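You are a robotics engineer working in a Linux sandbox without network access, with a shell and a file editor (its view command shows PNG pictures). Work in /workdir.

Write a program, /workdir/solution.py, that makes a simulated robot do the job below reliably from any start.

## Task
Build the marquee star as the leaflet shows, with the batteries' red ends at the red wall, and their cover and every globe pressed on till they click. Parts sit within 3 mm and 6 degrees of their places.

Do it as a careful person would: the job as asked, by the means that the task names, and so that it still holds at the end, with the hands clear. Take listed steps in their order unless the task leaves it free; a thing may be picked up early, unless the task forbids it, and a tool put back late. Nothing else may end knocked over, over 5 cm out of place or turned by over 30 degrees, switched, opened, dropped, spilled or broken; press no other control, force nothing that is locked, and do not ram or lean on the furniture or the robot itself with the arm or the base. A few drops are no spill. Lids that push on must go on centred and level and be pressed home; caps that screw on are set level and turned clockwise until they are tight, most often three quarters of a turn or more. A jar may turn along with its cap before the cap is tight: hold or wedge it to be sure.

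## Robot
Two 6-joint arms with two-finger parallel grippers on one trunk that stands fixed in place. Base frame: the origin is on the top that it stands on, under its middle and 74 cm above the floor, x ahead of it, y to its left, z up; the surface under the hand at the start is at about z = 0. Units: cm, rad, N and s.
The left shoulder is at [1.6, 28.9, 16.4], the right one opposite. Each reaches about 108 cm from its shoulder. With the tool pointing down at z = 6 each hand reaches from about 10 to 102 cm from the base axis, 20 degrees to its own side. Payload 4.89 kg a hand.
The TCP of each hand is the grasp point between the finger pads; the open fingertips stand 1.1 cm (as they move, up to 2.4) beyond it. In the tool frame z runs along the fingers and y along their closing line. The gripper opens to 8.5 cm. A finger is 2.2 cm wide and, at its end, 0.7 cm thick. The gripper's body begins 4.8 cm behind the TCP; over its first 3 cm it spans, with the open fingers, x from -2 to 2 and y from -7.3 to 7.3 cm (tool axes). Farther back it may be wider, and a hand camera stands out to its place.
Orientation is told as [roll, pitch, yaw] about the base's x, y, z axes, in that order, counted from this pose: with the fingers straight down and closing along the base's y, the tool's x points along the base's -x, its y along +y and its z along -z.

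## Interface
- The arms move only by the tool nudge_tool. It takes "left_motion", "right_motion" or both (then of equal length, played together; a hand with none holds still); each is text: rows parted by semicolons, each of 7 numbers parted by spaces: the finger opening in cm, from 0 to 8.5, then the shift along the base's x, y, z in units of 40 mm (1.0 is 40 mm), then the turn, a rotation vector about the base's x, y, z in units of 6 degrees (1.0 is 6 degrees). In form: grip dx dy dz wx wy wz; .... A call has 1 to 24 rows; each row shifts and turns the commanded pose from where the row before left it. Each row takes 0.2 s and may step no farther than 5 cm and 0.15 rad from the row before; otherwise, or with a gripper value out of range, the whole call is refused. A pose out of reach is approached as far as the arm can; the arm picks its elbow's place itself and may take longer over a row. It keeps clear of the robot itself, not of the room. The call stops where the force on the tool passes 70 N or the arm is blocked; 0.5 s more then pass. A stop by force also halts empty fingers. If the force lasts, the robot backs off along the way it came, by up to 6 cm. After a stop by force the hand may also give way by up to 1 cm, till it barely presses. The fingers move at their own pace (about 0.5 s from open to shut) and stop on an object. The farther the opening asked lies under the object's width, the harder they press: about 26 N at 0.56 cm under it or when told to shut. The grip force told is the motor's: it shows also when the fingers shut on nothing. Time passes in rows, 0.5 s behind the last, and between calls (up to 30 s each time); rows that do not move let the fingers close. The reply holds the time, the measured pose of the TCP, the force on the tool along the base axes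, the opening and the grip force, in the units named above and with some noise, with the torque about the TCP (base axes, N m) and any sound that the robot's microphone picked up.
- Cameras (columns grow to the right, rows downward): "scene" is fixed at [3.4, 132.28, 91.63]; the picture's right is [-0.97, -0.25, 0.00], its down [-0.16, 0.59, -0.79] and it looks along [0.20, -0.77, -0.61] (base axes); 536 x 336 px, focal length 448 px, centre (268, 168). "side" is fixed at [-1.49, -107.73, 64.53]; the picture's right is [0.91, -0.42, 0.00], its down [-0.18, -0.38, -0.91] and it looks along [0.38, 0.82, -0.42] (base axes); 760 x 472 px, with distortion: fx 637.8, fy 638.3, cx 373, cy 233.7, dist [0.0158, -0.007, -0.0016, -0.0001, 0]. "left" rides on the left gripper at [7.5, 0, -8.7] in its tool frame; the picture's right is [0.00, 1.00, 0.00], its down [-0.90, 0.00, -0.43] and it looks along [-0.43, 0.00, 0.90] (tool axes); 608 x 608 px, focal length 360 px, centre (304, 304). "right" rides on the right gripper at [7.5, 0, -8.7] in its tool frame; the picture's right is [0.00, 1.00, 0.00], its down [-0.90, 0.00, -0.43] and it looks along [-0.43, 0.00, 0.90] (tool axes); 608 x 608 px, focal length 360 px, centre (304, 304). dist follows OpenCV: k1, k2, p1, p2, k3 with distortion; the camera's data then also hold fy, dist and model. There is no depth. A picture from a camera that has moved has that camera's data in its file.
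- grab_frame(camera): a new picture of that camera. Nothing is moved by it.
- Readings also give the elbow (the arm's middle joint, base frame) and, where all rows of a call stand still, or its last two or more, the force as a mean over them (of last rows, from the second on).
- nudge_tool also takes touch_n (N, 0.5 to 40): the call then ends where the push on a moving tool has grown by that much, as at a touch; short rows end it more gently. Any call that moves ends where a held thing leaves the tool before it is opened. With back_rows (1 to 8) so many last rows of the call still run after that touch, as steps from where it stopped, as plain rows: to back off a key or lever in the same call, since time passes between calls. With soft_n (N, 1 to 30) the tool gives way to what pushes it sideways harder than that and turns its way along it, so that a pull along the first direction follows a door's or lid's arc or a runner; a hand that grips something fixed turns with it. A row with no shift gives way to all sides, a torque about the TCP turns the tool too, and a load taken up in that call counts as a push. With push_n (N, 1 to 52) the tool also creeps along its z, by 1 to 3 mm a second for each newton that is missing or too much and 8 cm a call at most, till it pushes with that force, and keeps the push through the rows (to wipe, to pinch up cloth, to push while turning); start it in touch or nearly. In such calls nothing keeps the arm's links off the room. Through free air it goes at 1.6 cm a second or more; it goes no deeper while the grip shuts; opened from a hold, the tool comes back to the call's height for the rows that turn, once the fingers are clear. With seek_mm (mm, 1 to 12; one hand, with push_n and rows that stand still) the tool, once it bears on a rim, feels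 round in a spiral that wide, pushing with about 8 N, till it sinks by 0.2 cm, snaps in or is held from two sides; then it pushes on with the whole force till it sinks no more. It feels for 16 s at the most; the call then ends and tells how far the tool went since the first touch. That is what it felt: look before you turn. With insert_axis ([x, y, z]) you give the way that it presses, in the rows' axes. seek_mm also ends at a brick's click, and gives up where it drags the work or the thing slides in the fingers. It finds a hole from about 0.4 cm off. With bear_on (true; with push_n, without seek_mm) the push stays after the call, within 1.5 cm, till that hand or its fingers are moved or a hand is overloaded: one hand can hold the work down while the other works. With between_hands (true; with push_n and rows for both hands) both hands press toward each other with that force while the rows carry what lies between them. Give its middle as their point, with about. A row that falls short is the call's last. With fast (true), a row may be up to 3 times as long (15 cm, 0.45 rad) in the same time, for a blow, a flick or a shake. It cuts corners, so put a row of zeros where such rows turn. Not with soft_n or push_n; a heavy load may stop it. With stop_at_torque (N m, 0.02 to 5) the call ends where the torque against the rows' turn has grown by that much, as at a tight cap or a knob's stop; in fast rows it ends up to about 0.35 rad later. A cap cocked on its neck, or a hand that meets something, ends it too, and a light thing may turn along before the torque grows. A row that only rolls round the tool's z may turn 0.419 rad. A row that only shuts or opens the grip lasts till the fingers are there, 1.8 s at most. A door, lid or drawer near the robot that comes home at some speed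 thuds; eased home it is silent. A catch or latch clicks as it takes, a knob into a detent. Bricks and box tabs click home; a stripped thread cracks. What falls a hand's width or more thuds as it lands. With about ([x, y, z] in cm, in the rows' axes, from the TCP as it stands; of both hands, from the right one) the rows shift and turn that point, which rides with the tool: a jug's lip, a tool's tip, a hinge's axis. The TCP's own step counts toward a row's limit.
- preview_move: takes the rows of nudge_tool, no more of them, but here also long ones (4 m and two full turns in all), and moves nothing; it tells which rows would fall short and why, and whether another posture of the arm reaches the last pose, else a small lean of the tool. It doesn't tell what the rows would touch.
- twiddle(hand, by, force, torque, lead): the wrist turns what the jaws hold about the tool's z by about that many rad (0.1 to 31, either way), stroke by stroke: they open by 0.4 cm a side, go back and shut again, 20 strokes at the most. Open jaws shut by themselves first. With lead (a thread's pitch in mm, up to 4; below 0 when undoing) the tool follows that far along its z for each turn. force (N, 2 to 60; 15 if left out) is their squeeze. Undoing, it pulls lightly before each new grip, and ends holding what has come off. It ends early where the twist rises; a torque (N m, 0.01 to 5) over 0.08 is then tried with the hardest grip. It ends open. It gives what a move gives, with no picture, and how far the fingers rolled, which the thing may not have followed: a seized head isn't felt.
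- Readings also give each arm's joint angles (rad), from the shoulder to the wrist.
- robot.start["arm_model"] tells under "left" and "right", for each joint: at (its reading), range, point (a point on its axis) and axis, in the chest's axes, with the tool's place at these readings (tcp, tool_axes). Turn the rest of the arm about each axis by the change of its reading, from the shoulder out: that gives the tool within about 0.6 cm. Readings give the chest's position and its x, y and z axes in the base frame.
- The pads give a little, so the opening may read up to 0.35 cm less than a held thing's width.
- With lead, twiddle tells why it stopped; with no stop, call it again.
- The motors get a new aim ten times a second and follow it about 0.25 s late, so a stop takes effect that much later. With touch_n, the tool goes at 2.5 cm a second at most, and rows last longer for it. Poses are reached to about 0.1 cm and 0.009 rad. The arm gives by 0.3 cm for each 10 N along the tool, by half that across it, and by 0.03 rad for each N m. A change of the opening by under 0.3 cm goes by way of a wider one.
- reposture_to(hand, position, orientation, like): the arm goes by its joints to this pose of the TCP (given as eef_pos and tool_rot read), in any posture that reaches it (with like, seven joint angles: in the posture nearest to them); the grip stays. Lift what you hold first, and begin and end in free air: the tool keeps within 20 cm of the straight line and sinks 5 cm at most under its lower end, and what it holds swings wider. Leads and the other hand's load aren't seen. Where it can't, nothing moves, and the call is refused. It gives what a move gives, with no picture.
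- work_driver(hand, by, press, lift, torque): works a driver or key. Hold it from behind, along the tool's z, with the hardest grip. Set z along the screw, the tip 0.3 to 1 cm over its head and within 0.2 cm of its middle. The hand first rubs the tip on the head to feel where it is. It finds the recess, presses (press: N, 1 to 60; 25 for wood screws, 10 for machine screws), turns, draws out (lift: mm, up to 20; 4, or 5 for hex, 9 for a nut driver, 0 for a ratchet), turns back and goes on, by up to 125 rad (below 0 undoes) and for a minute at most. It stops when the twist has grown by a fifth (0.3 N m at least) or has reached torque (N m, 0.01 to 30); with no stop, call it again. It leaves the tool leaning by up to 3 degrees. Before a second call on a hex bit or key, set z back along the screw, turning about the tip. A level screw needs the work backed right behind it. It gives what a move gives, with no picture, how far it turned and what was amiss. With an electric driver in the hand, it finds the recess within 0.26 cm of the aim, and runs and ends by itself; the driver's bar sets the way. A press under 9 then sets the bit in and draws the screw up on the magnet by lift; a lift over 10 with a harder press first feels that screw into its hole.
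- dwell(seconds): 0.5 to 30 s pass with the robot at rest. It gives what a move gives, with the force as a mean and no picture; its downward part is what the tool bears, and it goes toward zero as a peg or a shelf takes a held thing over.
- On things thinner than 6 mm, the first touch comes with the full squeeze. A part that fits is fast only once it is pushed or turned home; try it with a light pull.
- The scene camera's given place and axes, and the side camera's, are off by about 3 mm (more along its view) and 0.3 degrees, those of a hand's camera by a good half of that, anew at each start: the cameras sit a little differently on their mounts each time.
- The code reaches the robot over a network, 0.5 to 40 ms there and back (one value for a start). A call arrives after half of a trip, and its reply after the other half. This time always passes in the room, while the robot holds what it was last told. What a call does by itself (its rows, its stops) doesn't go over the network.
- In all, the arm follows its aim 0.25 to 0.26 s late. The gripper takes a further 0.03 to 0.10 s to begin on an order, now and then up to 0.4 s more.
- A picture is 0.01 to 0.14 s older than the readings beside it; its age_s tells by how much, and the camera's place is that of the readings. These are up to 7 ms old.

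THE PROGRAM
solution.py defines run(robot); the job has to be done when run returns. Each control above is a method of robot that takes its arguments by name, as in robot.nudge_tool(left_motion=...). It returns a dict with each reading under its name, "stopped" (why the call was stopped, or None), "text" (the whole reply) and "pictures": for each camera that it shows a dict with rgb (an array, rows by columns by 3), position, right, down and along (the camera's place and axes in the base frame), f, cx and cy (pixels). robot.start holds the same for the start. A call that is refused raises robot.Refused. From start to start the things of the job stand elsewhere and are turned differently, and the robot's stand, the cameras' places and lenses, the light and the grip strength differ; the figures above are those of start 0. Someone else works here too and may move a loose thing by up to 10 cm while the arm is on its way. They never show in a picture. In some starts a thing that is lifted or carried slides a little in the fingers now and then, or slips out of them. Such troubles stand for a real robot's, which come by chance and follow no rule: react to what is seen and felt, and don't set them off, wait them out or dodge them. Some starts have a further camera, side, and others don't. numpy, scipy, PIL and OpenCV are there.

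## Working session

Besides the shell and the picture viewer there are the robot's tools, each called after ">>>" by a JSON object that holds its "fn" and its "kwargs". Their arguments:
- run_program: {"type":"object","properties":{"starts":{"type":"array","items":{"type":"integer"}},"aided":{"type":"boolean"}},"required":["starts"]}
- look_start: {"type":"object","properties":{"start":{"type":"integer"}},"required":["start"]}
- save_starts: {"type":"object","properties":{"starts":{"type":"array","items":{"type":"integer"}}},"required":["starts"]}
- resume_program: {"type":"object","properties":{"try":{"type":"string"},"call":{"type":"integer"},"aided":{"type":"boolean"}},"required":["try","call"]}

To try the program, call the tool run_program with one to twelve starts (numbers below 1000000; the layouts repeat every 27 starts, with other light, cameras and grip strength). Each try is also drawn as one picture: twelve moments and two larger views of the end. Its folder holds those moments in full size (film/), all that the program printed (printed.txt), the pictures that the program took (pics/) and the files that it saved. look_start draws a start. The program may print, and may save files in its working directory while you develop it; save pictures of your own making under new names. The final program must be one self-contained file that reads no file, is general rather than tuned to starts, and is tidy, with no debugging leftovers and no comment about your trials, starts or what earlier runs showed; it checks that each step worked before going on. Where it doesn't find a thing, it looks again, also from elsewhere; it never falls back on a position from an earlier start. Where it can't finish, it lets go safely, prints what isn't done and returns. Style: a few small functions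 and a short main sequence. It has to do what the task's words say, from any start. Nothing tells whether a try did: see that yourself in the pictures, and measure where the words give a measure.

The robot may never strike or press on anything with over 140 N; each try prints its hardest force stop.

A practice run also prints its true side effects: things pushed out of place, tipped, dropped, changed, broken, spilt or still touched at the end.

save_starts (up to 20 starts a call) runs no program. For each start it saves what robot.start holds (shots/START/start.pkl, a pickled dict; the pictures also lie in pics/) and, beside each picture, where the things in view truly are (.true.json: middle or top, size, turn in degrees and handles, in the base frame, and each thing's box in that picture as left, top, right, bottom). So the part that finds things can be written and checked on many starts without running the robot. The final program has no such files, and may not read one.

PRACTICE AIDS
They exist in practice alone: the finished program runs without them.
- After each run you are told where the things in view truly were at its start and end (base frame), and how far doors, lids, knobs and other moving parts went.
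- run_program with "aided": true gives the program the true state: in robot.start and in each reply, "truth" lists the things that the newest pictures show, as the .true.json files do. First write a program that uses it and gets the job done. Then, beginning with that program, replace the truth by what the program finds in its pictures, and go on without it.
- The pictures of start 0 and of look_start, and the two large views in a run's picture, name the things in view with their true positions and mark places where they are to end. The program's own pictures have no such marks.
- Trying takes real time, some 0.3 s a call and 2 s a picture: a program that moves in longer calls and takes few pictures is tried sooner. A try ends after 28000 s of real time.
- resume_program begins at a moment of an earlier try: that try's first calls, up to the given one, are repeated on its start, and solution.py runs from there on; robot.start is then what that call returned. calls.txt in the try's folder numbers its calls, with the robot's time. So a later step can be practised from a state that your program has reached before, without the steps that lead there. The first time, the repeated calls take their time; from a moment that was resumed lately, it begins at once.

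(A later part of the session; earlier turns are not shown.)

```bash
cd /workdir && cat src/a_head* src/b_arm*
```

```text
"""Builds the marquee star: batteries, cover, face, white globes, pink globes.

Lengths are in cm, angles in rad. A pose is [x, y, z, yaw, pitch]. The right hand fits the
small parts and the left hand the face. Everything is found with the two hand cameras.
"""
import contextlib
import copy
import itertools
import re
from dataclasses import dataclass, replace

import cv2
import numpy as np
from scipy import ndimage
from scipy.optimize import least_squares
from scipy.spatial import KDTree
from scipy.spatial.transform import Rotation

deg = np.radians
PI = np.pi


# ---------------------------------------------------------------- geometry

def wrap(angle, period=2 * PI):
    return (angle + period / 2) % period - period / 2


def heading(angle):
    return np.stack([np.cos(angle), np.sin(angle)], -1)


def bearing(vector):
    return np.arctan2(vector[1], vector[0])


def gap(a, b):
    """The distance between two places, seen from above."""
    return np.linalg.norm(np.asarray(a)[..., :2] - np.asarray(b)[..., :2], axis=-1)


def turned(yaw, pitch=0.0, roll=0.0):
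    (cy, cp, cr), (sy, sp, sr) = np.cos([yaw, pitch, roll]), np.sin([yaw, pitch, roll])
    unrolled = np.array([[cy * cp, -sy, cy * sp], [sy * cp, cy, sy * sp], [-sp, 0, cp]])
    return unrolled @ [[1, 0, 0], [0, cr, -sr], [0, sr, cr]]


def facing(direction):
    """Axes whose z points this way."""
    return turned(bearing(direction), np.arctan2(np.hypot(*direction[:2]), direction[2]))


def tool_axes(pose):
    return turned(*pose[3:]) * [-1, 1, -1]


def placed(points, pose):
    """Points of a thing's own frame in the base frame."""
    return np.asarray(points) @ turned(*pose[3:]).T + pose[:3]


def at_height(pose, z):
    return np.r_[pose[:2], z, pose[3:]]


def backed(pose, distance):
    """The pose, moved back along the fingers."""
    return np.r_[placed([0, 0, distance], pose), pose[3:]]


def star_corners(tip, notch):
    return np.c_[heading(np.arange(10) * PI / 5) * np.tile([tip, notch], 5)[:, None], np.zeros(10)]


def box_corners(length, width, heights=(0,)):
    return np.array([[x * length / 2, y * width / 2, z] for z in heights
                     for x, y in ((1, 1), (-1, 1), (-1, -1), (1, -1))])


def circle(radius, z=0.0, count=32):
    return np.c_[radius * heading(np.arange(count) * 2 * PI / count), np.full(count, z)]


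def along_edges(corners, spacing):
    """Points along a closed polygon, and the direction of its edge at each."""
    edges = np.roll(corners, -1, 0) - corners
    ends = np.cumsum(np.linalg.norm(edges, axis=1))
    way = np.arange(spacing / 2, ends[-1], spacing)
    index = np.searchsorted(ends, way)
    unit = edges[index] / np.linalg.norm(edges[index], axis=1)[:, None]
    return corners[index] + edges[index] - unit * (ends[index] - way)[:, None], unit


def spheres(points, radius):
    return np.c_[points, np.full(len(points), radius)]


# ---------------------------------------------------------------- the robot and the kit

BASES = {'left': np.array([6.0, 42.0]), 'right': np.array([6.0, -42.0])}
ARM_OFFSET, WRIST_HEIGHT, FINGERTIP = 13.3, 24.2, 2.35
GIVE = 0.03  # cm that the arm yields for each newton
TOUCH, FIRM, HARD = 4, 10, 17  # pushes, in N
SURVEY_HEIGHT, CARRY_HEIGHT = 32.0, 12.0
PARKING = {'left': (-26, 68), 'right': (38, -56)}
# Where each hand looks at the table from: x, y, and its turn and lean in degrees
STATIONS = {'left': [(48, 25, 0, 0), (36, 25, 0, 15), (50, 52, 0, 0), (42, 60, 0, 20)],
            'right': [(52, -40, 0, 0), (40, -44, 15, 20), (32, -18, 20, 20), (22, -2, -30, 20),
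                      (36, 12, -50, 15), (48, -12, -20, 0)]}

LEAFLET_SIZE, SLOPE = np.array([19.3, 42.0, 26.5]), deg(63)
RIM, BALL, NECK_END, LYING = 4.72, 1.3, 2.05, deg(73)
RIM_OUTSIDE, RIM_INSIDE, FACE = star_corners(15.48, 7.9), star_corners(14.62, 7.465), star_corners(14.43, 7.36)
LEDS = star_corners(10.27, 5.18)
BATTERY, BAND = np.vstack([circle(0.735, end) for end in (-2.44, 2.44)])[:, ::-1], circle(0.725, 1.33)[:, ::-1]
COVER, TAB = box_corners(5.9, 5.2, (-0.25, 0)), box_corners(3.4, 1.17, (0.8,))
NECK = np.vstack([circle(0.7, -1), circle(0.7, -NECK_END)])


@dataclass
class Kind:
    """How a kind of part is handled. Its origin is the middle of its plate's top, of its ball or of its axis."""
    rest: float  # the origin's height when it stands on the table
    grip: float  # the height of the gripped point over the origin
    room: float  # the room for the fingertips under that point
    widths: tuple  # between the pads: in the proper grip, and crosswise
    turns: int  # in how many turns it fits its place
    entry: float  # a part that touches higher than this over its seat has missed the opening
    clicks: bool
    solid: np.ndarray  # spheres that fill it
    slack: float = 0.0  # how far from its middle it can be lifted
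    dip: float = 0.0  # how much deeper the fingertips feel for its plate, so as to take all of a low tab

    @property
    def radius(self):
        return max(gap(self.solid, [0, 0]) + self.solid[:, 3])


GLOBE = Kind(2.05, 0, 1.3, (2.5, 3.35), 24, 0.35, True, np.array([[0, 0, 0, BALL], [0, 0, -1.4, 0.7]]))
KINDS = {
    'battery': Kind(0.725, 0, 0.7, (1.45, 4.9), 1, 1.05, True,
                    spheres(np.outer(np.arange(-2, 3), [0.9, 0, 0]), 0.75), slack=1.4),
    'cover': Kind(0.3, 0.4, 0.45, (1.17, 3.4), 2, 0.6, True,
                  np.r_[spheres(along_edges(COVER[4:], 0.5)[0], 0.1), spheres(box_corners(2.6, 0.4), 0.8)], dip=0.6),
    'face': Kind(0.4, 0.65, 0.7, (3.4, 3.4), 5, 0.25, False,
                 np.r_[spheres(along_edges(FACE, 0.7)[0], 0.1), [[0, 0, 0, 2]]]),
    'white globe': GLOBE, 'pink globe': GLOBE}
BODY = np.r_[spheres(along_edges(star_corners(15.05, 7.7), 0.5)[0] + [0, 0, RIM - 0.3], 0.35),
             spheres(LEDS + [0, 0, 3], 0.85), spheres(LEDS + [0, 0, 4.4], 0.3),
             spheres(np.mgrid[-2.4:2.5:0.4, -2.8:2.9:5.6, 2.2:2.3].reshape(3, -1).T, 0.25)]


@dataclass(eq=False)
class Part:
    """A battery's yaw points to its red end; a lying globe has a pitch, and its neck points away from its yaw."""
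    name: str
    pose: np.ndarray
    quality: float = 1.0
    raised: bool = False  # whether it lies on something else than the table


# The leaflet's steps, in the body's frame: x points to a tip, and the red wall lies toward -y
STEPS = [Part('battery', np.array([-1.345, 0, 1.7, -PI / 2, 0])),
         Part('battery', np.array([1.345, 0, 1.7, -PI / 2, 0])),
         Part('cover', np.array([0, 0, 2.75, PI / 2, 0])),
         Part('face', np.array([0, 0, 4.0, 0, 0])),
         *[Part('white globe', np.r_[led[:2], 6.0, 0, 0]) for led in LEDS[1::2]],
         *[Part('pink globe', np.r_[led[:2], 6.0, 0, 0]) for led in LEDS[0::2]]]


class Trouble(Exception):
    """An attempt has failed."""


# ---------------------------------------------------------------- moving

def fingertip(opening):
    """How far the fingers end beyond the TCP."""
    return FINGERTIP - 0.025 * (opening - 1.4) ** 2


@dataclass
class Hold:
    """How a part sits between the fingers."""
    name: str
    width: float
    offset: np.ndarray  # its origin in the tool's frame
    turn: float  # its yaw less the hand's
    lean: float  # the hand's pitch when it is put down
    rest: float  # the height of its origin when it is put down
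    ready: bool = False  # whether it can be fitted in this grip

    def hand_pose(self, origin, yaw):
        """The hand's pose that brings the part to this place and yaw."""
        pose = np.r_[origin, yaw - self.turn, self.lean]
        return np.r_[origin - tool_axes(pose) @ self.offset, pose[3:]]


class Arm:
    """One arm. It keeps count of the commanded pose (aim, aim_axes), from which all rows start."""

    def __init__(self, robot, side):
        self.robot, self.side, self.base, self.camera = robot, side, BASES[side], Camera()
        self.read(robot.start)
        self.grip, self.hold, self.clicked = 8.5, None, False
        self.aim, self.aim_axes = self.measured(), self.axes

    def read(self, reply):
        self.pos = np.array(reply[self.side + '_eef_pos'], float)
        self.axes = Rotation.from_euler('xyz', reply[self.side + '_tool_rot']).as_matrix() * [-1, 1, -1]
        self.opening, self.push = reply[self.side + '_opening'], reply[self.side + '_contact_force'][2]

    def measured(self):
        pitch = np.arctan2(self.axes[2, 0], -self.axes[2, 2])
        return self.wound(np.r_[self.pos, bearing(self.axes[:, 1]) - PI / 2, pitch])

    def look(self):
        return View(self.robot.grab_frame(camera=self.side)['pictures'][self.side], self.camera, self.opening)

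    def wrist(self, pose):
        return backed(pose, WRIST_HEIGHT)[:2] - self.base

    def twist(self, pose):
        """How far the last joint is from the middle of its range at this pose."""
        skew = np.arcsin(min(1.0, ARM_OFFSET / np.linalg.norm(self.wrist(pose))))
        return pose[3] - bearing(self.wrist(pose)) - np.sign(self.base[1]) * skew

    def wound(self, pose):
        """The same pose, with the yaw that lies within the last joint's range."""
        twist = self.twist(pose)
        return pose + [0, 0, 0, wrap(twist) - twist, 0]

    def at_ease(self, pose):
        return abs(wrap(self.twist(pose))) < 2.8 and np.linalg.norm(self.wrist(pose)) > 21

    def station(self, x, y, turn=0, lean=0, z=SURVEY_HEIGHT):
        """The pose at this place whose yaw is so many degrees from the middle of the last joint's range."""
        return np.array([x, y, z, deg(turn) - self.twist(np.array([x, y, z, 0, 0])), deg(lean)])

    def rows(self, poses):
        """The rows that lead from the commanded pose through these poses."""
        rows, pos, axes = [], self.aim[:3], self.aim_axes
        for pose in poses:
            turn = Rotation.from_matrix(tool_axes(pose) @ axes.T).as_rotvec() / deg(6)
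            rows.append(' '.join('%.5f' % v for v in [self.grip, *(pose[:3] - pos) / 4, *turn]))
            pos, axes = pose[:3], tool_axes(pose)
        return {self.side + '_motion': '; '.join(rows)}

    def reaches(self, poses):
        try:
            return 'every row is in reach' in self.robot.preview_move(**self.rows(poses))['text']
        except self.robot.Refused:
            return False

    def send(self, poses, **options):
        """Makes one call, and tells whether it ran to its end."""
        try:
            reply = self.robot.nudge_tool(**self.rows(poses), **options)
        except self.robot.Refused as refusal:
            raise Trouble(f'a move was refused ({refusal})') from refusal
        self.read(reply)
        for sound in re.findall('snap|pop', reply['text'].partition('heard:')[2]):
            self.clicked = sound == 'snap'
        short = 'out of reach' in reply['text']
        end = np.array(poses[-1], float)
        if reply['stopped']:
            way = np.concatenate([np.linspace(a, b, 20) for a, b in zip([self.aim, *poses], poses)])
            end = min(way, key=lambda p: np.linalg.norm(p[:3] - self.pos) + np.linalg.norm(tool_axes(p) - self.axes))
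        self.aim, self.aim_axes = end, tool_axes(end)
        if short or 'is now the measured one' in reply['text']:
            self.aim, self.aim_axes = self.measured(), self.axes
        if self.hold and self.opening < KINDS[self.hold.name].widths[0] - 0.6:
            name, self.hold = self.hold.name, None
            raise Trouble(f'the {name} left the fingers')
        return not (short or reply['stopped'])

    def move(self, *poses, step=3.0, rest=0, **options):
        """Goes through the poses in rows of at most step cm, and then rests for some rows."""
        way = [self.aim]
        for pose in poses:
            change = pose - way[-1]
            count = max(1, np.linalg.norm(change[:3]) / step, np.linalg.norm(change[3:]) / 0.12)
            way += list(np.linspace(way[-1], pose, int(np.ceil(count)) + 1)[1:])
        way = way[1:] + way[-1:] * rest
        if not all(self.send(way[i:i + 24], **options) for i in range(0, len(way), 24)):
            return False
        if rest:
            error = self.pos - self.aim[:3]
            self.aim[:3] += error * np.where(abs(error) > 0.2, 0.8, 0.1)
        return True

    def trim(self):
        """Counts half of the hand's drift to the commanded pose, so that the next row makes up for it."""
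        drift = Rotation.from_matrix(self.axes @ self.aim_axes.T).as_rotvec()
        self.aim_axes = Rotation.from_rotvec(drift / 2).as_matrix() @ self.aim_axes
        self.aim[:2] = (self.aim[:2] + self.pos[:2]) / 2

        self.grip = opening
        self.send([self.aim])

    def let_go(self):
        """Takes off most of the push, and opens the fingers a little."""
        if self.push > 2 * TOUCH:
            self.move(backed(self.aim, GIVE * (self.push - TOUCH)))
        self.hold = None
        self.set_grip(self.opening + (0.6 if self.opening < 2 else 1.0))

    def withdraw(self):
        """Goes back along the fingers, and up to the height for travelling."""
        if self.aim[2] < CARRY_HEIGHT - 0.5:
            clear = backed(self.aim, np.clip(9 - self.aim[2], 0, 5))
            self.move(clear, at_height(clear, CARRY_HEIGHT), step=1.5)

    def route(self, goal, leaflet):
        """Poses that lead to goal. The hand swings round its base upright, well away from the robot and the leaflet."""
        if gap(self.aim, goal) < 4 and np.linalg.norm(goal[3:] - self.aim[3:]) < 0.5:
            return [goal]
        ends = [(gap(pose, self.base), bearing(pose[:2] - self.base)) for pose in (self.aim, goal)]
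        radius, angle = np.linspace(*ends, 9).T
        sag = KINDS[self.hold.name].radius * abs(np.sin(self.hold.lean)) if self.hold else 0
        way = np.linspace(self.aim, goal, 9)
        way[:, :2] = self.base + np.clip(radius, 32, 78)[:, None] * heading(angle)
        way[:, 2], way[:, 4] = max(self.aim[2], goal[2], CARRY_HEIGHT + sag), 0
        for pose in way:
            if leaflet and pose[2] < SURVEY_HEIGHT - 1:
                pose[:2] = leaflet.pushed_off(pose[:2], 11)
            pose[:2] *= max(1, 20 / gap(pose, [0, 0]))
        return [*way, goal]

    def travel(self, goal, leaflet):
        self.withdraw()
        if not self.move(*self.route(goal, leaflet), step=4, rest=2):
            raise Trouble(f'the {self.side} hand was stopped on its way')
```

```bash
cd /workdir && cat src/c_vision* src/d_find*
```

```text
# ---------------------------------------------------------------- seeing

CELL = 0.25
GRID = np.mgrid[-10:82:CELL, -66:86:CELL].transpose(1, 2, 0)
BRIGHT, TEALNESS = np.array([0.33, 0.34, 0.33]), np.array([-1.0, 1.0, 0.0])
CONTRAST = np.array([[0.3, 1.2, 0], [0.3, -1.2, -1.2], [0.3, 0, 1.2]])
# Colours, as the logarithms of purple over green and of red over blue, counted from the mat's
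MAT, PINK, GREY, WOOD, RED, GREEN, TEAL, HIDDEN = range(8)
TINTS = [(MAT, 0, 0), (PINK, 0.14, 0.23), (PINK, -0.02, 0.17), (GREY, -0.22, 0.09), (GREY, -0.22, 0.02),
         (WOOD, -0.28, 0.37), (RED, 0.25, 0.5), (RED, 0.02, 0.45), (GREEN, -0.58, 0.04), (TEAL, -0.48, -0.2)]


class Camera:
    """What is learnt about a hand camera: how it sits on its mount, and how it shows the mat."""

    def __init__(self):
        self.mount, self.calibrated = np.zeros(6), False
        self.mat, self.brightness = np.array([0.2, -0.06]), 250


class View:
    """One picture of a hand camera, with a colour label for each pixel."""

    def __init__(self, picture, camera, opening):
        self.camera, self.rgb = camera, picture['rgb'].astype(np.float32)
        self.f, self.middle = picture['f'], np.array([picture['cx'], picture['cy']]) - 0.5
        self.given = np.array(picture['position']), np.array([picture[k] for k in ('right', 'down', 'along')])
        self.set_mount(camera.mount)
        red, green, blue = np.log(cv2.GaussianBlur(self.rgb, (0, 0), 0.8) + 3).transpose(2, 0, 1)
        tint = np.dstack([(red + blue) / 2 - green, (red - blue) / 2])
        purple = (abs(tint - camera.mat) < [0.11, 0.13]).all(2)
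        if purple.mean() > 0.1:
            camera.mat, camera.brightness = np.median(tint[purple], axis=0), np.median(self.rgb[purple].sum(1))
        self.brightness = camera.brightness
        misses = [((tint - np.float32(camera.mat + shift)) ** 2).sum(2) for _, *shift in TINTS]
        self.painted = np.uint8([label for label, *_ in TINTS])[np.argmin(misses, 0)]
        self.glare = (self.rgb[..., 0] > 230) & np.isin(self.painted, (MAT, GREY))
        self.painted[self.glare] = GREY
        self.colour = self.painted.copy()
        inner = 12.7 * opening - 6
        finger = np.array([[inner, 323], [inner + 70, 328], [inner + 110, 395], [310, 415], [310, 610],
                           [0, 610], [0, 515], [inner, 515]])
        for side in (-1, 1):
            self.hide(finger * [side, 1] + [self.middle[0], 0])

    def hide(self, polygon):
        cv2.fillPoly(self.colour, [np.int32(polygon)], HIDDEN)

    def only(self, *colours):
        """The same view, bright in these colours and black elsewhere."""
        view = copy.copy(self)
        view.rgb = np.float32(100 * ndimage.binary_dilation(np.isin(self.painted, colours)))[..., None].repeat(3, 2)
        return view

    def dim(self, limit):
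        """The same view, in which grey counts as the mat where it is over limit times as bright as that."""
        view = copy.copy(self)
        light = (self.colour == GREY) & (self.rgb.sum(2) > limit * self.brightness)
        view.colour = np.uint8(np.where(light, MAT, self.colour))
        return view

    def set_mount(self, mount):
        position, axes = self.given
        self.eye, self.axes = position + mount[:3] @ axes, cv2.Rodrigues(mount[3:])[0] @ axes

    def pixel(self, points):
        seen = (points - self.eye) @ self.axes.T
        return self.middle + self.f * seen[..., :2] / np.maximum(seen[..., 2:], 0.1)

    def on_level(self, point, z):
        """Where the line of sight through a point meets the level z."""
        return self.eye + (point - self.eye) * (z - self.eye[2]) / (point[..., 2:] - self.eye[2])

    def ray(self, pixels):
        return np.c_[(pixels - self.middle) / self.f, np.ones(len(pixels))] @ self.axes

    def colour_at(self, points):
        pixels = np.float32(self.pixel(np.atleast_3d(points.T).T).clip(-9, 9999))
        found = cv2.remap(self.colour, pixels, None, cv2.INTER_NEAREST, borderValue=HIDDEN)
        return found.reshape(points.shape[:-1])

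    def share(self, points, *colours):
        return np.isin(self.colour_at(points), colours).mean()

    def apart(self, points, centre):
        """How far the line of sight through each of the points passes from centre."""
        sight = (points - self.eye) / np.linalg.norm(points - self.eye, axis=1)[:, None]
        return np.linalg.norm(np.cross(centre - self.eye, sight), axis=1)

    def from_above(self, z):
        return self.colour_at(np.dstack([GRID, np.full(GRID.shape[:2], z)]))

    def edges(self, points, tangents, reach, shade):
        """The best edge within reach pixels across each outline point: its place, normal and strength.

        With a shade (weights of red, green and blue), only edges count where it falls to the right."""
        at = self.pixel(points)
        along = self.pixel(points + 1e-3 * tangents) - at
        along /= np.linalg.norm(along, axis=1)[:, None] + 1e-12
        across = np.c_[-along[:, 1], along[:, 0]]
        steps = np.arange(-reach - 2, reach + 2.1, 0.25)
        line = at[:, None] + steps[:, None] * across[:, None]
        profile = sum(cv2.remap(self.rgb, np.float32(line + k * along[:, None]), None, cv2.INTER_LINEAR)
                      for k in (-1, 0, 1)) / 3
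        slope = ndimage.gaussian_filter1d(profile, 3, axis=1, order=1) * 4
        slope = np.linalg.norm(slope @ CONTRAST, axis=2) if shade is None else -slope @ shade
        best = (slope * np.exp(-0.3 * (steps / reach) ** 2))[:, 7:-7].argmax(1) + 7
        before, peak, after = (slope[np.arange(len(at)), best + k] for k in (-1, 0, 1))
        shift = steps[best] + 0.25 * np.clip((before - after) / (2 * (before - 2 * peak + after) - 1e-9), -1, 1)
        return at + shift[:, None] * across, across, np.where(abs(steps[best]) <= reach, peak, 0)


def rim_outline(view, pose):
    """Both edges of the body's rim, without the faint one above a wall that faces the camera."""
    outer, outer_way = along_edges(RIM_OUTSIDE, 0.4)
    inner, inner_way = along_edges(RIM_INSIDE, 0.4)
    eye = (view.eye - pose[:3]) @ turned(*pose[3:])
    sharp = np.cross(outer_way, eye - outer)[:, 2] > 0
    return np.vstack([outer[sharp], inner]), np.vstack([outer_way[sharp], -inner_way])


def face_outline(view, pose):
    return along_edges(FACE, 0.3)


def ball_outline(view, pose):
    sight = (view.eye - pose[:3]) @ turned(*pose[3:])
    sine = BALL / np.linalg.norm(sight)
    return along_edges(circle(BALL * np.sqrt(1 - sine ** 2), BALL * sine, 96) @ facing(sight).T, 0.08)


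def hull_outline(corners, spacing=0.1):
    """The outline of a convex thing with these corners."""
    def outline(view, pose):
        hull = cv2.convexHull(np.float32(view.pixel(placed(corners, pose))), clockwise=True, returnPoints=False)
        return along_edges(corners[hull[:, 0]], spacing)
    return outline


def tab_outline(view, pose):
    """The outline of the cover, and the top of its tab."""
    return [np.vstack(both) for both in zip(hull_outline(COVER)(view, pose), along_edges(TAB, 0.07))]


def battery_outline(view, pose):
    """The outline, and the upper part of the red band's edge."""
    hull, hull_way = hull_outline(BATTERY)(view, pose)
    band, band_way = along_edges(BAND, 0.06)
    upper = band[:, 2] > 0.4
    return np.vstack([hull, band[upper]]), np.vstack([hull_way, band_way[upper]])


def globe_outline(view, pose):
    """The outlines of the ball and of the neck, as far as each leaves the other free."""
    ball, ball_way = ball_outline(view, pose)
    neck, neck_way = hull_outline(NECK, 0.06)(view, pose)
    free = np.r_[view.apart(placed(ball, pose), placed([0, 0, -1.5], pose)) > 0.78,
                 view.apart(placed(neck, pose), pose[:3]) > BALL + 0.06]
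    return np.vstack([ball, neck])[free], np.vstack([ball_way, neck_way])[free]


def fit(views, outline, guess, spread, reaches=(5, 3, 2), shade=None, mount=()):
    """Fits an outline to the pictures' edges; gives the pose and the share of the outline in sight that agrees.

    spread tells how far each number may be off, 0 for a fixed one. Given spreads, the camera's mount is fitted too."""
    size, spread = len(guess), np.r_[spread, mount]
    start = np.r_[guess, views[0].camera.mount]
    free, values = np.flatnonzero(spread), start.copy()

    def misses(numbers):
        values[free] = numbers
        result = []
        for view, own, found, across in sightings:
            if len(mount):
                view.set_mount(values[size:])
            result.append(((view.pixel(placed(own, values[:size])) - found) * across).sum(1))
        miss = np.concatenate(result) / 0.5
        return np.r_[np.sign(miss) * np.sqrt(np.log1p(miss ** 2)), (numbers - start[free]) / spread[free]]

    for reach in reaches:
        sightings, count = [], 0
        for view in views:
            own, tangents = outline(view, values[:size])
            points = placed(own, values[:size])
            found, across, strength = view.edges(points, tangents @ turned(*values[3:size]).T, reach, shade)
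            shown = view.colour_at(points) != HIDDEN
            keep = shown & (strength > 2.5)
            sightings.append((view, own[keep], found[keep], across[keep]))
            count += shown.sum()
        best = least_squares(misses, values[free], method='lm', x_scale=spread[free], ftol=1e-4)
        agreeing = (abs(misses(best.x)[:-len(free)]) < 1.2).sum()
    views[0].camera.mount = values[size:]
    return values[:size], agreeing / max(count, 30)


def share_from_above(views, colours, z):
    """For each cell of the table, the share of the views of it that show one of the colours."""
    maps = np.array([view.from_above(z) for view in views])
    seen = (maps != HIDDEN).sum(0)
    return np.float32(np.where(seen, np.isin(maps, colours).sum(0) / np.maximum(seen, 1), 0.4))


def matches(image, corners, yaws, margin, least):
    """Places [x, y, yaw], best first, where the polygon is filled in the map and its margin is empty."""
    size = int((np.linalg.norm(corners, axis=1).max() + margin) / CELL) + 2
    scores = []
    for yaw in yaws:
        inside = np.zeros((2 * size + 1,) * 2, np.uint8)
        cv2.fillPoly(inside, [np.int32(np.round((corners @ turned(yaw).T)[:, 1::-1] / CELL + size))], 1)
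        around = (ndimage.distance_transform_edt(1 - inside) * CELL <= margin) & (inside == 0)
        scores.append(cv2.filter2D(image, -1, np.float32(inside / inside.sum() - around / around.sum())))
    best, which = np.max(scores, 0), np.argmax(scores, 0)
    peaks = np.argwhere((best == ndimage.maximum_filter(best, 9)) & (best > least))
    return [np.r_[GRID[i, j], yaws[which[i, j]]] for i, j in sorted(peaks, key=lambda p: -best[tuple(p)])]


# ---------------------------------------------------------------- finding

@dataclass
class Leaflet:
    """The leaflet's easel: the middle of its front edge on the table, and the direction in which it leans."""
    pose: np.ndarray

    def own(self, points):
        return ((points[..., :2] - self.pose[:2]) @ turned(self.pose[3])[:2, :2]).T

    def covers(self, points):
        """Whether one of the points lies in or behind the easel."""
        x, y = self.own(points)
        return np.any((x > np.maximum(0, points[..., 2] / np.tan(SLOPE) - 3)) & (abs(y) < LEAFLET_SIZE[1] / 2 + 0.5))

    def pushed_off(self, point, margin):
        """The nearest point before or beside the easel that keeps this margin."""
        x, y = self.own(point)
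        half = LEAFLET_SIZE[1] / 2 + margin
        if x > -margin and abs(y) < half:
            x, y = (-margin, y) if x + margin < half - abs(y) else (x, np.sign(y) * half)
        return placed([x, y, 0], self.pose)[:2]

    def solid(self):
        depth, width, height = LEAFLET_SIZE
        back, side, up = np.mgrid[0:depth:1.0, -width / 2:width / 2 + 0.1:1.0, 0:height:1.0]
        inside = up <= back * np.tan(SLOPE)
        shell = np.stack([back, side, up], -1)[inside & ~ndimage.binary_erosion(inside)]
        return spheres(placed(shell, self.pose), 0.5)


def find_leaflet(views):
    """The leaflet has a straight front edge with the mat beside both ends, and teal stars on the slope behind it."""
    covered = np.float32(share_from_above(views, [MAT], 0) < 0.45)
    front = box_corners(8, LEAFLET_SIZE[1]) + [4, 0, 0]
    flanks = np.array([[x, side * (LEAFLET_SIZE[1] / 2 + y), 0] for x in (1, 2, 3) for y in (2, 3) for side in (-1, 1)])
    up, side = np.mgrid[1:10:0.5, -20:20:0.5].reshape(2, -1)
    for x, y, yaw in matches(covered, front, deg(np.arange(-40, 41, 2)), 2.5, 0.3):
        pose = np.array([x, y, 0, yaw, 0])
        on_mat = np.any([view.colour_at(placed(flanks, pose)) == MAT for view in views], axis=0).mean() > 0.7
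        colours = np.array([view.colour_at(placed(np.c_[up / 2, side, up], pose)) for view in views])
        colours = colours[colours != HIDDEN]
        if on_mat and colours.size and np.isin(colours, [GREY, TEAL]).mean() > 0.8 and (colours == TEAL).mean() > 0.015:
            return Leaflet(np.r_[placed([-0.5, 0, 0], pose), yaw, 0])
    raise Trouble('the leaflet is not in sight')


def stars(views, colour, z):
    """Rough poses of large stars of this colour, the best first."""
    found = matches(share_from_above(views, [colour], z), FACE, deg(np.arange(0, 72, 3)), 3, 0.45)
    return [np.array([x, y, z, yaw, 0]) for x, y, yaw in found]


def fit_rim(views, guess, reaches=(10, 5, 2), mount=()):
    return fit(views, rim_outline, at_height(guess, RIM), [0.5, 0.5, 0, 0.03, 0], reaches, BRIGHT, mount)


def red_wall_yaw(views, star):
    """Of the body's five turns, the one that has the red wall on its right; None if that is not in sight."""
    wall = np.array([[x, -2.8, z] for x in np.linspace(-2.2, 2.2, 12) for z in (1.8, 2.1, 2.39)])
    yaws = star[3] + np.arange(5) * 2 * PI / 5
    red = [sum(view.share(placed(wall, [*star[:2], 0, yaw, 0]), RED) for view in views) for yaw in yaws]
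    return yaws[np.argmax(red)] if max(red) > 0.5 * len(views) else None


def globe_pose(view, centre, colours, floor):
    """Tells by its neck and its height whether a globe stands or lies, and which way."""
    spots = np.vstack([circle(r, z, 10) for r in (0.25, 0.55) for z in (-1.3, -1.6, -1.9)])
    flanks = np.array([[0, side, z] for side in (-1.05, 1.05) for z in (-1.3, -1.6, -1.9)] + [[0, 0, -2.8]])

    def evidence(pose):
        neck = placed(spots, pose)
        shown = (2 * np.isin(view.colour_at(neck), colours) - 1)[view.apart(neck, centre) > BALL + 0.06].sum()
        return shown - (30 * view.share(placed(flanks, pose), *colours) + 5 if pose[4] else 0)

    yaws = deg(np.arange(0, 360, 4))
    scores = np.array([evidence(np.r_[centre, yaw, LYING]) for yaw in yaws])
    if scores.max() <= evidence(np.r_[centre, 0, 0]) + 50 * np.clip(centre[2] - floor - 1.65, -0.4, 0.4):
        return np.r_[centre, 0, 0]
    pose = np.r_[centre, bearing(np.exp((scores - scores.max()) / 5) @ heading(yaws)), LYING]
    return fit([view], globe_outline, pose, [0, 0, 0, 0.2, 0], (4, 2))[0]


def find_globes(view, raised):
    floor = 4 * raised
    pink = ndimage.binary_fill_holes(ndimage.binary_opening((view.colour == PINK) | view.glare, iterations=2))
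    for mask in (pink, view.colour == GREY):
        depth = cv2.distanceTransform(np.uint8(mask), cv2.DIST_L2, 5)
        peaks, count = ndimage.label((depth == ndimage.maximum_filter(depth, 9)) & (depth > 5))
        for row, column in ndimage.center_of_mass(depth, peaks, range(1, count + 1)):
            ray = view.ray(np.array([[column, row]]))[0]
            distance = view.f * BALL / (depth[round(row), round(column)] + 0.5)
            level = (floor + 2.2 - view.eye[2]) / min(ray[2], -1e-3)
            if not 0.7 < distance / level < 1.3 or level > 60:
                continue
            guess = np.r_[view.eye + ray * np.clip(distance, 0.7 * level, 1.05 * level), 0, 0]
            pose, quality = fit([view], ball_outline, guess, [3, 3, 3, 0, 0], (4, 2, 1.5))
            inside = pose[:3] + np.vstack([circle(r, 0, 16) for r in (0.5, 0.8, 1.1)]) @ view.axes
            around = pose[:3] + circle(1.7) @ view.axes
            name, colours = ('pink globe', [PINK, RED]) if view.share(inside, PINK) > 0.2 else ('white globe', [GREY])
            whole = view.share(inside, GREY, *colours) > 0.85 and view.share(around, HIDDEN) < 0.2
            if whole and quality > 0.65 and (pose[2] > 4.4) == raised:
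                yield Part(name, globe_pose(view, pose[:3], colours, floor), quality, raised)


def fit_battery(view, guess, spread):
    """Fits a battery, roughly by its colours and then by its edges. It counts only with its band at the right end."""
    level = spread * np.r_[1, 1, 0, 1, 0]
    rough, _ = fit([view.only(GREEN, RED)], hull_outline(BATTERY), guess, level, (14, 7, 3), BRIGHT)
    pose, quality = fit([view], battery_outline, rough, spread, (4, 2))
    body, band = (np.mgrid[a:b:0.1, -0.5:0.51:0.1, 0.5:0.6].reshape(3, -1).T for a, b in ((-2, 1), (1.6, 2.2)))
    return pose, quality * (min(view.share(placed(body, pose), GREEN), view.share(placed(band, pose), RED)) > 0.35)


def find_batteries(view, raised):
    labels, count = ndimage.label(ndimage.binary_closing(view.colour == GREEN))
    for label in np.flatnonzero(np.bincount(labels.flat)[1:] > 100) + 1:
        points = view.on_level(view.eye + view.ray(np.argwhere(labels == label)[:, ::-1]), 2.2 if raised else 0.725)
        middle, way = points.mean(0), np.linalg.eigh(np.cov(points.T))[1][:, 2]
        ends = [view.share(middle + np.linspace(1.6, 3.0, 8)[:, None] * sign * way, RED) for sign in (1, -1)]
        way = way * np.sign(ends[0] - ends[1])
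        if max(ends) > 0.2 and 0.7 < np.std(points @ way) < 1.8:
            guess = np.r_[middle + 0.5 * way, bearing(way), 0]
            pose, quality = fit_battery(view, guess, [1, 1, raised, 0.2, 0.15 * raised])
            if quality > 0.5:
                yield Part('battery', np.r_[pose[:4], 0], quality, raised)


def find_covers(view, raised):
    """A cover on the table is told by its size; one that is raised, by its tab and by being darker than the mat."""
    z, light, outline, least = (1.8, 0.95, tab_outline, 0.55) if raised else (0.3, 1.3, hull_outline(COVER), 0.87)
    grey = share_from_above([view.dim(light)], [GREY], z)
    for x, y, yaw in matches(grey, COVER[4:], deg(np.arange(0, 180, 10)), 0.8, 0.5)[:3]:
        fits = []
        for turn, tilt in itertools.product((0, PI / 2), {0, 0.15 * raised}):
            guess, spread = [x, y, z, yaw + turn, 0, 0], [1, 1, 0.5 + 0.5 * raised, 0.2, tilt, tilt]
            pose, quality = fit([view], outline, guess, spread, (8, 4, 2))
            fits.append((quality - tilt, pose))
        quality, pose = max(fits, key=lambda result: result[0])
        plate = placed(along_edges(0.8 * COVER[4:], 0.3)[0], pose)
        whole = view.share(plate, HIDDEN) < 0.25 and view.share(plate, GREEN, RED) < 0.1
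        if whole and quality > least:
            yield Part('cover', np.r_[pose[:4], 0], quality, raised)


def find_faces(view, raised):
    for guess in stars([view], TEAL, 4.4 if raised else 0.4)[:1]:
        spread = [1, 1, 0.5, 0.1, 0.1 * raised, 0.1 * raised]
        pose, quality = fit([view], face_outline, np.r_[guess, 0], spread, (10, 5, 2), TEALNESS)
        if quality > 0.7:
            yield Part('face', np.r_[pose[:4], 0], quality, raised)


# Each gives the parts that one picture shows: those on the table, or those that lie raised on something else
FINDERS = {'battery': find_batteries, 'cover': find_covers, 'face': find_faces,
           'white globe': find_globes, 'pink globe': find_globes}
```

```bash
cd /workdir && cat src/e_bench* src/f_steps*
```

```text
# ---------------------------------------------------------------- the table

class Bench:
    """The two arms, and what is known of the things on the table."""

    def __init__(self, robot):
        self.left, self.right = Arm(robot, 'left'), Arm(robot, 'right')
        self.leaflet = self.star = self.free = None
        self.loose, self.done, self.surveys = [], [], 0
        self.strayed = []  # parts, at the places where they went missing
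        self.sightings = []  # pictures of raised parts, each with the place that it suggests

    def park(self, arm):
        place = arm.station(*PARKING[arm.side], z=CARRY_HEIGHT + 2 if arm.hold else SURVEY_HEIGHT)
        if gap(arm.aim, place) > 2 or abs(arm.aim[4]) > 0.05:
            arm.travel(place, self.leaflet)

    def make_way(self, arm):
        self.park(self.left if arm is self.right else self.right)

    def travel(self, arm, goal):
        self.make_way(arm)
        arm.travel(goal, self.leaflet)

    def reaches(self, arm, goal, *beyond):
        self.make_way(arm)
        return arm.reaches([*arm.route(goal, self.leaflet), *beyond])

    def look_from(self, arm, poses):
        arm.withdraw()
        arm.grip = 0 if arm.hold else 8.5
        views = []
        for pose in poses:
            if self.reaches(arm, pose):
                self.travel(arm, pose)
                views.append(arm.look())
        if not views:
            raise Trouble(f'the {arm.side} hand has no place to look from')
        return views

    def survey(self, busy):
        """Finds everything anew, each time from somewhat other places, and after trouble also where it arose."""
        shift = np.array([4, -3, 25, 0]) * ((self.surveys + 1) % 3 - 1)
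        places = {arm: [arm.station(*place + shift) for place in STATIONS[arm.side]] for arm in (self.left, self.right)}
        places[busy] += [busy.station(*busy.aim[:2], turn) for turn in (-90, 90) if self.surveys]
        self.surveys += 1
        views = [view for arm in places for view in self.look_from(arm, places[arm])]
        self.leaflet = find_leaflet(views)
        views += self.sight_star(self.right, self.rough_star(views), views)
        self.loose, self.sightings, self.free = [], [], np.zeros(GRID.shape[:2], np.uint8)
        self.note(views)

    def rough_star(self, views):
        """The body, bare or with the face on it. Once found, it can only be at or near its last place."""
        for pose in stars(views, GREY, RIM) + stars(views, TEAL, 4):
            if not self.leaflet.covers(pose) and (self.star is None or gap(pose, self.star) < 13):
                return pose
        if self.star is None:
            raise Trouble('the body is not in sight')
        return self.star

    def look_around(self, arm, place):
        x, y = self.leaflet.pushed_off(place[:2], 11)
        return self.look_from(arm, [arm.station(x, y, turn, z=z) for turn, z in ((-100, 20), (0, 14), (110, 17))])

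    def sight_star(self, arm, around, others=()):
        """Looks at the body from three sides. The first time, that also shows how the camera sits on its mount."""
        views = self.look_around(arm, around)
        both = views + [view for view in others if view.camera is arm.camera]
        mount = [] if arm.camera.calibrated else [0.17] * 3 + [0.003] * 3
        star, quality = fit_rim(both if mount else views, self.rough_star(both), (14, 8, 4, 2, 2), mount)
        yaw = None if self.done else red_wall_yaw(views, star)  # fitted parts hide the wall and show red themselves
        if quality > 0.6 and (yaw is not None or self.star is not None):
            star[3] = self.star[3] + wrap(star[3] - self.star[3], 2 * PI / 5) if yaw is None else yaw
            self.star, arm.camera.calibrated = at_height(star, 0), True
        elif mount:
            arm.camera.mount = np.zeros(6)
            raise Trouble('the body is not clear to see')
        return views

    def place_of(self, step):
        return np.r_[placed(step.pose[:3], self.star), self.star[3] + step.pose[3], 0]

    def is_on_body(self, part):
        return cv2.pointPolygonTest(np.float32(placed(RIM_OUTSIDE, self.star)[:, :2]), part.pose[:2], False) > 0

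    def failures_at(self, pose):
        """How often a grip with the fingers at this place and in this line has failed in the present step."""
        return sum(gap(pose, old.pose) < 1.5 and abs(wrap(pose[3] - old.pose[3], PI)) < 0.3 for old in self.strayed)

    def is_loose(self, part, view):
        """Whether a sighting can be a loose part, and no print on the leaflet or piece of the star."""
        seats = [self.place_of(step)[:3] for step in self.done if KINDS[step.name] is KINDS[part.name]]
        fitted = any(view.apart(part.pose[None, :3], seat) < 0.9 for seat in seats)
        printed = self.leaflet.covers(np.linspace(part.pose[:3], view.eye, 30))
        fallen = any(gap(part.pose, lost.pose) < 15 for lost in self.strayed)
        plausible = part.raised if self.is_on_body(part) else fallen or not part.raised
        return plausible and -0.7 < part.pose[2] < 8 and not fitted and not printed

    def find_height(self, part, view):
        """Moves a raised part along its line of sight to where other pictures' lines of sight cross it."""
        line = view.on_level(part.pose[None, :3], np.arange(KINDS[part.name].rest, 7, 0.1)[:, None])
        votes = sum(np.exp(-(other.apart(line, place) / 0.4) ** 2) for other, place in self.sightings)
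        part.pose[:3] = line[np.argmax(votes - 0.02 * abs(line[:, 2] - part.pose[2]))]

    def note(self, views):
        """Enters the bare mat and the loose parts that these pictures show, and gives those parts back."""
        finders = [*{(FINDERS[step.name], False) for step in STEPS if step not in self.done},
                   *{(FINDERS[part.name], True) for part in self.strayed}]
        found = [(part, view) for finder, raised in finders for view in views for part in finder(view, raised)]
        self.sightings += [(view, part.pose[:3].copy()) for part, view in found if part.raised]
        for part, view in found:
            if part.raised:
                self.find_height(part, view)
        found.sort(key=lambda seen: seen[0].quality / np.linalg.norm(seen[0].pose[:3] - seen[1].eye) - seen[0].raised)
        found = [part for part, view in found if self.is_loose(part, view)]
        for part in found:
            self.loose = [old for old in self.loose if gap(old.pose, part.pose) > 1.2 + (old.name == part.name) * 0.4]
            self.loose.append(part)
        for view in views:
            self.free |= ndimage.binary_opening(view.from_above(0) == MAT, iterations=2)
        for solid in self.solids():
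            hull = cv2.convexHull(np.int32((solid[:, :2] - GRID[0, 0])[:, ::-1] / CELL))
            cv2.polylines(cv2.fillConvexPoly(self.free, hull, 1), [hull], True, 1, int(3 / CELL))
        return found

    def solids(self, without=None):
        """The body and the parts, each as spheres."""
        things = [(BODY, self.star), *[(KINDS[step.name].solid, self.place_of(step)) for step in self.done],
                  *[(KINDS[part.name].solid, part.pose) for part in self.loose if part is not without]]
        return [np.c_[placed(solid[:, :3], pose), solid[:, 3]] for solid, pose in things]

    def obstacles(self, around, without=None):
        """All that stands near a place, as spheres. Whatever else covers the mat is taken to be as high as the rack."""
        cells = GRID[::2, ::2][self.free[::2, ::2] == 0]
        cells = cells[(gap(cells, around) < 9) & (around[2] < 1.7)]
        tall = np.vstack([self.leaflet.solid(), *self.solids(without)])
        return np.vstack([tall[gap(tall, around) < 30], np.c_[cells, np.tile([1.1, 0], (len(cells), 1))]])

    def free_spots(self, arm, radius):
        """Places on the hand's side of the table where a part can be put down and gripped again, the best first."""
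        spots = GRID[::4, ::4].reshape(-1, 2)
        room = ndimage.distance_transform_edt(self.free)[::4, ::4].ravel() * CELL + 1.5
        room = np.minimum(room, KDTree(np.vstack([self.leaflet.solid(), *self.solids()])[:, :2]).query(spots)[0])
        merit = np.minimum(room - radius, 7) - 0.08 * gap(spots, arm.aim)
        handy = (abs(gap(spots, arm.base) - 48) < 14) & (spots[:, 0] > 15) & (room > radius + 1)
        for _ in range(5):
            if handy.any():
                spot = spots[np.argmax(np.where(handy, merit, -np.inf))]
                handy &= gap(spots, spot) > 10
                yield spot


# ---------------------------------------------------------------- planning

def clearance(pose, opening, obstacles):
    """How near the hand comes to the spheres on its way along the fingers to this pose."""
    half = opening / 2
    blocks = np.array([  # from x, to x, half the width in y, front end in z
        [-1.1, 1.1, half + 0.8, FINGERTIP], [-1.4, 1.4, half + 1.6, FINGERTIP - 1.5], [-2, 2, half + 3.3, -1.4],
        [-2, 2, 7.3, -4], [-6, 3.75, 4, -7.3], [3, 9.5, 2, -7], [-5, 5, 5, -14]])[..., None]
    x, y, z = ((obstacles[:, :3] - pose[:3]) @ tool_axes(pose)).T
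    outside = np.maximum([np.maximum(blocks[:, 0] - x, x - blocks[:, 1]), abs(y) - blocks[:, 2], z - blocks[:, 3]], 0)
    return (np.linalg.norm(outside, axis=0) - obstacles[:, 3]).min(initial=9)


@dataclass
class Option:
    """A pose that the hand could take, with the opening that it needs there."""
    cost: float
    pose: np.ndarray
    opening: float
    obstacles: np.ndarray
    hold: Hold = None
    part: Part = None


def choose(bench, arm, options, purpose):
    """The option within reach that is best by its own cost, its clearance and the wrist's twist."""
    ranked = []
    for option in options:
        pose = arm.wound(option.pose)
        room = clearance(pose, option.opening, option.obstacles) if arm.at_ease(pose) else -1
        if room >= 0:
            cost = option.cost + 14 * max(0, 0.6 - room) ** 2 + 0.1 * abs(arm.twist(pose))
            ranked.append(replace(option, cost=cost, pose=pose))
    for option in sorted(ranked, key=lambda option: option.cost)[:250]:
        if bench.reaches(arm, backed(option.pose, 8), option.pose):
            return option
    raise Trouble(f'there is no way to {purpose}')


def seat_poses(bench, hold, step):
    place, turns = bench.place_of(step), KINDS[step.name].turns
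    return [hold.hand_pose(place[:3], place[3] + 2 * PI * k / turns) for k in range(turns)]


def reaching(point, yaw, pitch, width, room):
    """The hand's pose that has the point well between the pads, and their corners just clear of what is under it."""
    aside = 0.9 * np.sin(pitch)
    depth = min(0.9, (room - 0.2 - (1.1 - abs(aside)) * abs(np.sin(pitch))) / np.cos(pitch))
    return np.r_[placed([-aside, 0, fingertip(width) - depth], np.r_[point, yaw, pitch]), yaw, pitch]


def grasps(bench, arm, part, step):
    """The ways to grip a part. Unless the hand is upright and in line with it, it must be put down and regripped."""
    kind, lying = KINDS[part.name], part.pose[4] > 0
    obstacles = bench.obstacles(part.pose, part) - [0, 0, 0, 0.2 * part.raised]
    count = max(kind.turns, 4)
    pitches = deg([0, 15, -15, 27, -27, 36, -36, 45, -45])
    for index, pitch, along in itertools.product(range(count), pitches, {0, kind.slack, -kind.slack}):
        turn = 2 * PI * index / count
        crosswise = bool((count == 4 or lying) and abs(np.sin(turn)) > 0.6)
        if crosswise and along:
            continue
        point = placed([along, 0, -0.35 if lying and crosswise else kind.grip], part.pose)
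        pose = reaching(point, part.pose[3] - turn, pitch, kind.widths[crosswise], kind.room)
        offset = (part.pose[:3] - pose[:3]) @ tool_axes(pose)
        hold = Hold(part.name, kind.widths[crosswise], offset, turn, pitch, kind.rest)
        if not (lying or crosswise or pitch or along or part.raised and kind.clicks):
            hold.ready = any(arm.at_ease(seat) for seat in seat_poses(bench, hold, step))
        cost = 2.5 * (not hold.ready) + 0.8 * crosswise + 0.4 * abs(along) + abs(pitch)
        cost += 0.02 * gap(pose, arm.aim) + 3 * (1 - part.quality) + 1.5 * bench.failures_at(pose)
        cost += -10 if bench.is_on_body(part) else 3 * part.raised  # on the body it lies in the way of the others
        if lying:
            righted = pitch - LYING * np.cos(turn)
            if index % (count // 2) == 0 and abs(righted) < deg(47):
                hold.lean, cost = righted, cost + 1.5 * abs(righted) - 1
            else:
                hold.rest, cost = BALL, cost + 3
        yield Option(cost, pose, hold.width + 1.2, obstacles, hold, part)
        yield Option(cost + 0.7, pose, hold.width + 0.6, obstacles, hold, part)


# ---------------------------------------------------------------- working

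def pick(bench, arm, step):
    """Goes to a part for this step, makes sure of its place from close by, and lifts it."""
    def near(views):
        return [part for part in bench.note(views) if part.name == step.name and gap(part.pose, best.part.pose) < 6]

    seen = []
    for _ in range(6):
        parts = [part for part in bench.loose if part.name == step.name]
        options = [option for part in parts for option in grasps(bench, arm, part, step)]
        best = choose(bench, arm, options, f'grip a {step.name}')
        arm.grip = best.opening
        bench.travel(arm, backed(best.pose, 7 + KINDS[step.name].radius))
        bench.loose.remove(best.part)
        if best.part in seen:
            return grip(arm, best.pose, best.hold)
        seen = near([arm.look()])
        if not seen:
            bench.strayed.append(best.part)
            seen = near(bench.look_around(arm, best.part.pose))
    raise Trouble(f'no {step.name} is clear to see')


def take_hold(arm, hold):
    opening = arm.grip
    arm.set_grip(0)
    if not KINDS[hold.name].widths[0] - 0.5 < arm.opening < hold.width + 0.35:
        arm.set_grip(opening)
        raise Trouble(f'the fingers missed the {hold.name}')
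    arm.hold = hold


def grip(arm, pose, hold):
    """Goes down, grips and lifts. Fingertips that touch are first raised, as the fingers stretch when they shut."""
    end = backed(pose, -KINDS[hold.name].dip)
    if not (arm.move(backed(pose, 1.2), step=1, rest=2, touch_n=6) and arm.move(end, step=0.15, touch_n=3)):
        arm.move(at_height(arm.aim, arm.pos[2] + 0.07 + fingertip(hold.width) - fingertip(arm.opening)))
        if arm.pos[2] > pose[2] + 1.6:
            raise Trouble(f'something is in the way to the {hold.name}')
    take_hold(arm, hold)
    arm.withdraw()


def release(arm, pose):
    """Lets go of the held part where it touches down, at about this pose."""
    if arm.move(at_height(pose, pose[2] + 1.2), step=1, touch_n=6):
        for touch in (2, 3):
            if arm.pos[2] > pose[2] + 0.5:
                arm.move(at_height(pose, pose[2] - 0.8), step=0.1, touch_n=touch)
    arm.let_go()
    arm.withdraw()


def put_down(bench, arm):
    """Stands the held part on a free spot, turned so that it is easy to grip again."""
    hold, options = arm.hold, []
    for rank, spot in enumerate(bench.free_spots(arm, KINDS[hold.name].radius)):
        origin = np.r_[spot, hold.rest]
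        obstacles = bench.obstacles(origin)
        for yaw in deg(np.arange(0, 360, 24)):
            part = Part(hold.name, np.r_[origin, yaw, LYING * (hold.rest == BALL)])
            cost = 0.5 * rank + 0.05 * abs(np.linalg.norm(arm.wrist(part.pose)) - 50)
            options.append(Option(cost, hold.hand_pose(origin, yaw), hold.width + 1, obstacles, hold, part))
    best = choose(bench, arm, options, f'put the {hold.name} down')
    bench.travel(arm, backed(best.pose, 8))
    release(arm, best.pose)
    bench.loose.append(best.part)


def fetch(bench, arm, step):
    """Ends with a part for this step in a grip in which it can be fitted."""
    for _ in range(4):
        pick(bench, arm, step)
        if arm.hold.ready:
            return
        put_down(bench, arm)
    raise Trouble(f'the {step.name} can only be gripped askew')


def fit_held(view, name, guess):
    if name == 'battery':
        return fit_battery(view, guess, [0.3, 0.3, 0.05, 0.01, 0.01])
    if name == 'cover':
        return fit([view], hull_outline(COVER), guess, [0.3, 0.3, 0.1, 0.02, 0.02], (8, 4, 2))
    if name == 'face':
        return fit([view], face_outline, guess, [0.5, 0.5, 0.2, 0.05, 0.03], (16, 8, 4, 2), TEALNESS)
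    pose, quality = fit([view], globe_outline, np.r_[guess, 0], [0.2, 0.2, 0.15, 0, 0.04, 0.04], (8, 4, 2))
    return np.r_[placed([0, 0, -NECK_END], pose) + [0, 0, NECK_END], pose[3:5]], quality


def measure_hold(view, arm):
    """Corrects arm.hold by what the picture shows between the fingers. The farther a slide, the more proof it needs."""
    hold, yaw = arm.hold, bearing(arm.axes[:, 1]) - PI / 2
    expected, fits = arm.pos + arm.axes @ hold.offset, []
    for down, along in itertools.product((0, 0.35, 0.7), (0, -0.35, 0.35, -0.7, 0.7)):
        pose, quality = fit_held(view, hold.name, np.r_[expected + arm.axes @ [along, 0, down], yaw + hold.turn, 0])
        fits.append((quality - 0.15 * np.linalg.norm(pose[:3] - expected), pose))
        if fits[-1][0] > 0.87:
            break
    merit, pose = max(fits, key=lambda result: result[0])
    if merit < 0.53:
        raise Trouble(f'the {hold.name} sits badly in the fingers')
    hold.offset, hold.turn = (pose[:3] - arm.pos) @ arm.axes, pose[3] - yaw
    if hold.name == 'face':
        view.hide(view.pixel(placed(FACE, pose)))


def lower(arm, seat, kind):
    """Lowers the held part in small steps till it is firmly home or stuck; tells whether it has entered its place."""
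    for _ in range(36):
        inside = arm.clicked or arm.pos[2] < seat[2] + kind.entry
        limit = TOUCH if not inside else HARD if kind.clicks and not arm.clicked else FIRM
        if arm.push > limit or arm.pos[2] < seat[2] - 0.6:
            break
        if not inside:
            arm.trim()
        arm.send([at_height(arm.aim if inside else seat, arm.aim[2] - 0.12)] * 3)
    return inside


def press(arm, seat, kind):
    """Brings the held part down on its seat, and tells whether it is home."""
    arm.clicked, above = False, at_height(seat, seat[2] + kind.entry + 1.1)
    if not arm.move(above, step=1, rest=2, touch_n=6):
        raise Trouble(f'something is in the way of the {arm.hold.name}')
    for attempt in range(3):
        inside = lower(arm, seat, kind)
        if not inside and attempt == 2:
            arm.send([arm.aim] * 5, push_n=2 * TOUCH, seek_mm=2)
            inside = lower(arm, seat, kind)
        if inside:
            return arm.clicked if kind.clicks else arm.push > TOUCH
        arm.move(above, step=1, rest=2)
    return False


def finish(bench, arm, step):
    """Takes the open hand off a fitted part. The step is done unless the part springs out meanwhile."""
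    arm.withdraw()
    if KINDS[step.name].clicks and not arm.clicked:
        raise Trouble(f'the {step.name} sprang out')
    bench.done.append(step)


def insert(bench, arm, step):
    """Lines the held part up with its place, both seen in one picture, and fits it."""
    def seat():
        options = [Option(0, pose, arm.opening + 1, bench.leaflet.solid()) for pose in seat_poses(bench, hold, step)]
        return choose(bench, arm, options, f'bring the {step.name} to its place').pose

    hold, kind = arm.hold, KINDS[step.name]
    for _ in range(4):
        bench.travel(arm, at_height(seat(), CARRY_HEIGHT))
        view = arm.look()
        measure_hold(view, arm)
        star, quality = fit_rim([view], bench.star)
        if quality < 0.5:
            bench.sight_star(bench.right, bench.star)
            continue
        bench.star = at_height(star, 0)
        if press(arm, seat(), kind):
            arm.let_go()
            if arm.clicked or not kind.clicks:
                return finish(bench, arm, step)
            take_hold(arm, hold)
    raise Trouble(f'the {step.name} does not go home')


def carry_out(bench, step):
    """Does one step of the leaflet. After a failed attempt it frees the hand and looks at everything again."""
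    arm = bench.left if step.name == 'face' else bench.right
    bench.strayed = []
    for attempt in range(8):
        try:
            if arm.hold:
                put_down(bench, arm)
            if attempt or not bench.surveys:
                bench.survey(arm)
            if not arm.camera.calibrated:
                bench.sight_star(arm, bench.star)
            fetch(bench, arm, step)
            return insert(bench, arm, step)
        except Trouble as trouble:
            print(f'Fitting a {step.name}: {trouble}.')
            bench.strayed.append(Part(step.name, arm.measured()))


def stand_clear(bench):
    for arm in (bench.right, bench.left):
        with contextlib.suppress(Trouble):
            if arm.hold:
                put_down(bench, arm)
        with contextlib.suppress(Trouble):
            if arm.hold:
                release(arm, at_height(arm.aim, 2.5))
            bench.park(arm)


def run(robot):
    bench = Bench(robot)
    for step in STEPS:
        carry_out(bench, step)
        if step not in bench.done:
            break
    stand_clear(bench)
    missing = [step.name for step in STEPS if step not in bench.done]
    print('Not fitted: ' + ', '.join(missing) + '.' if missing else 'The star is built.')
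```

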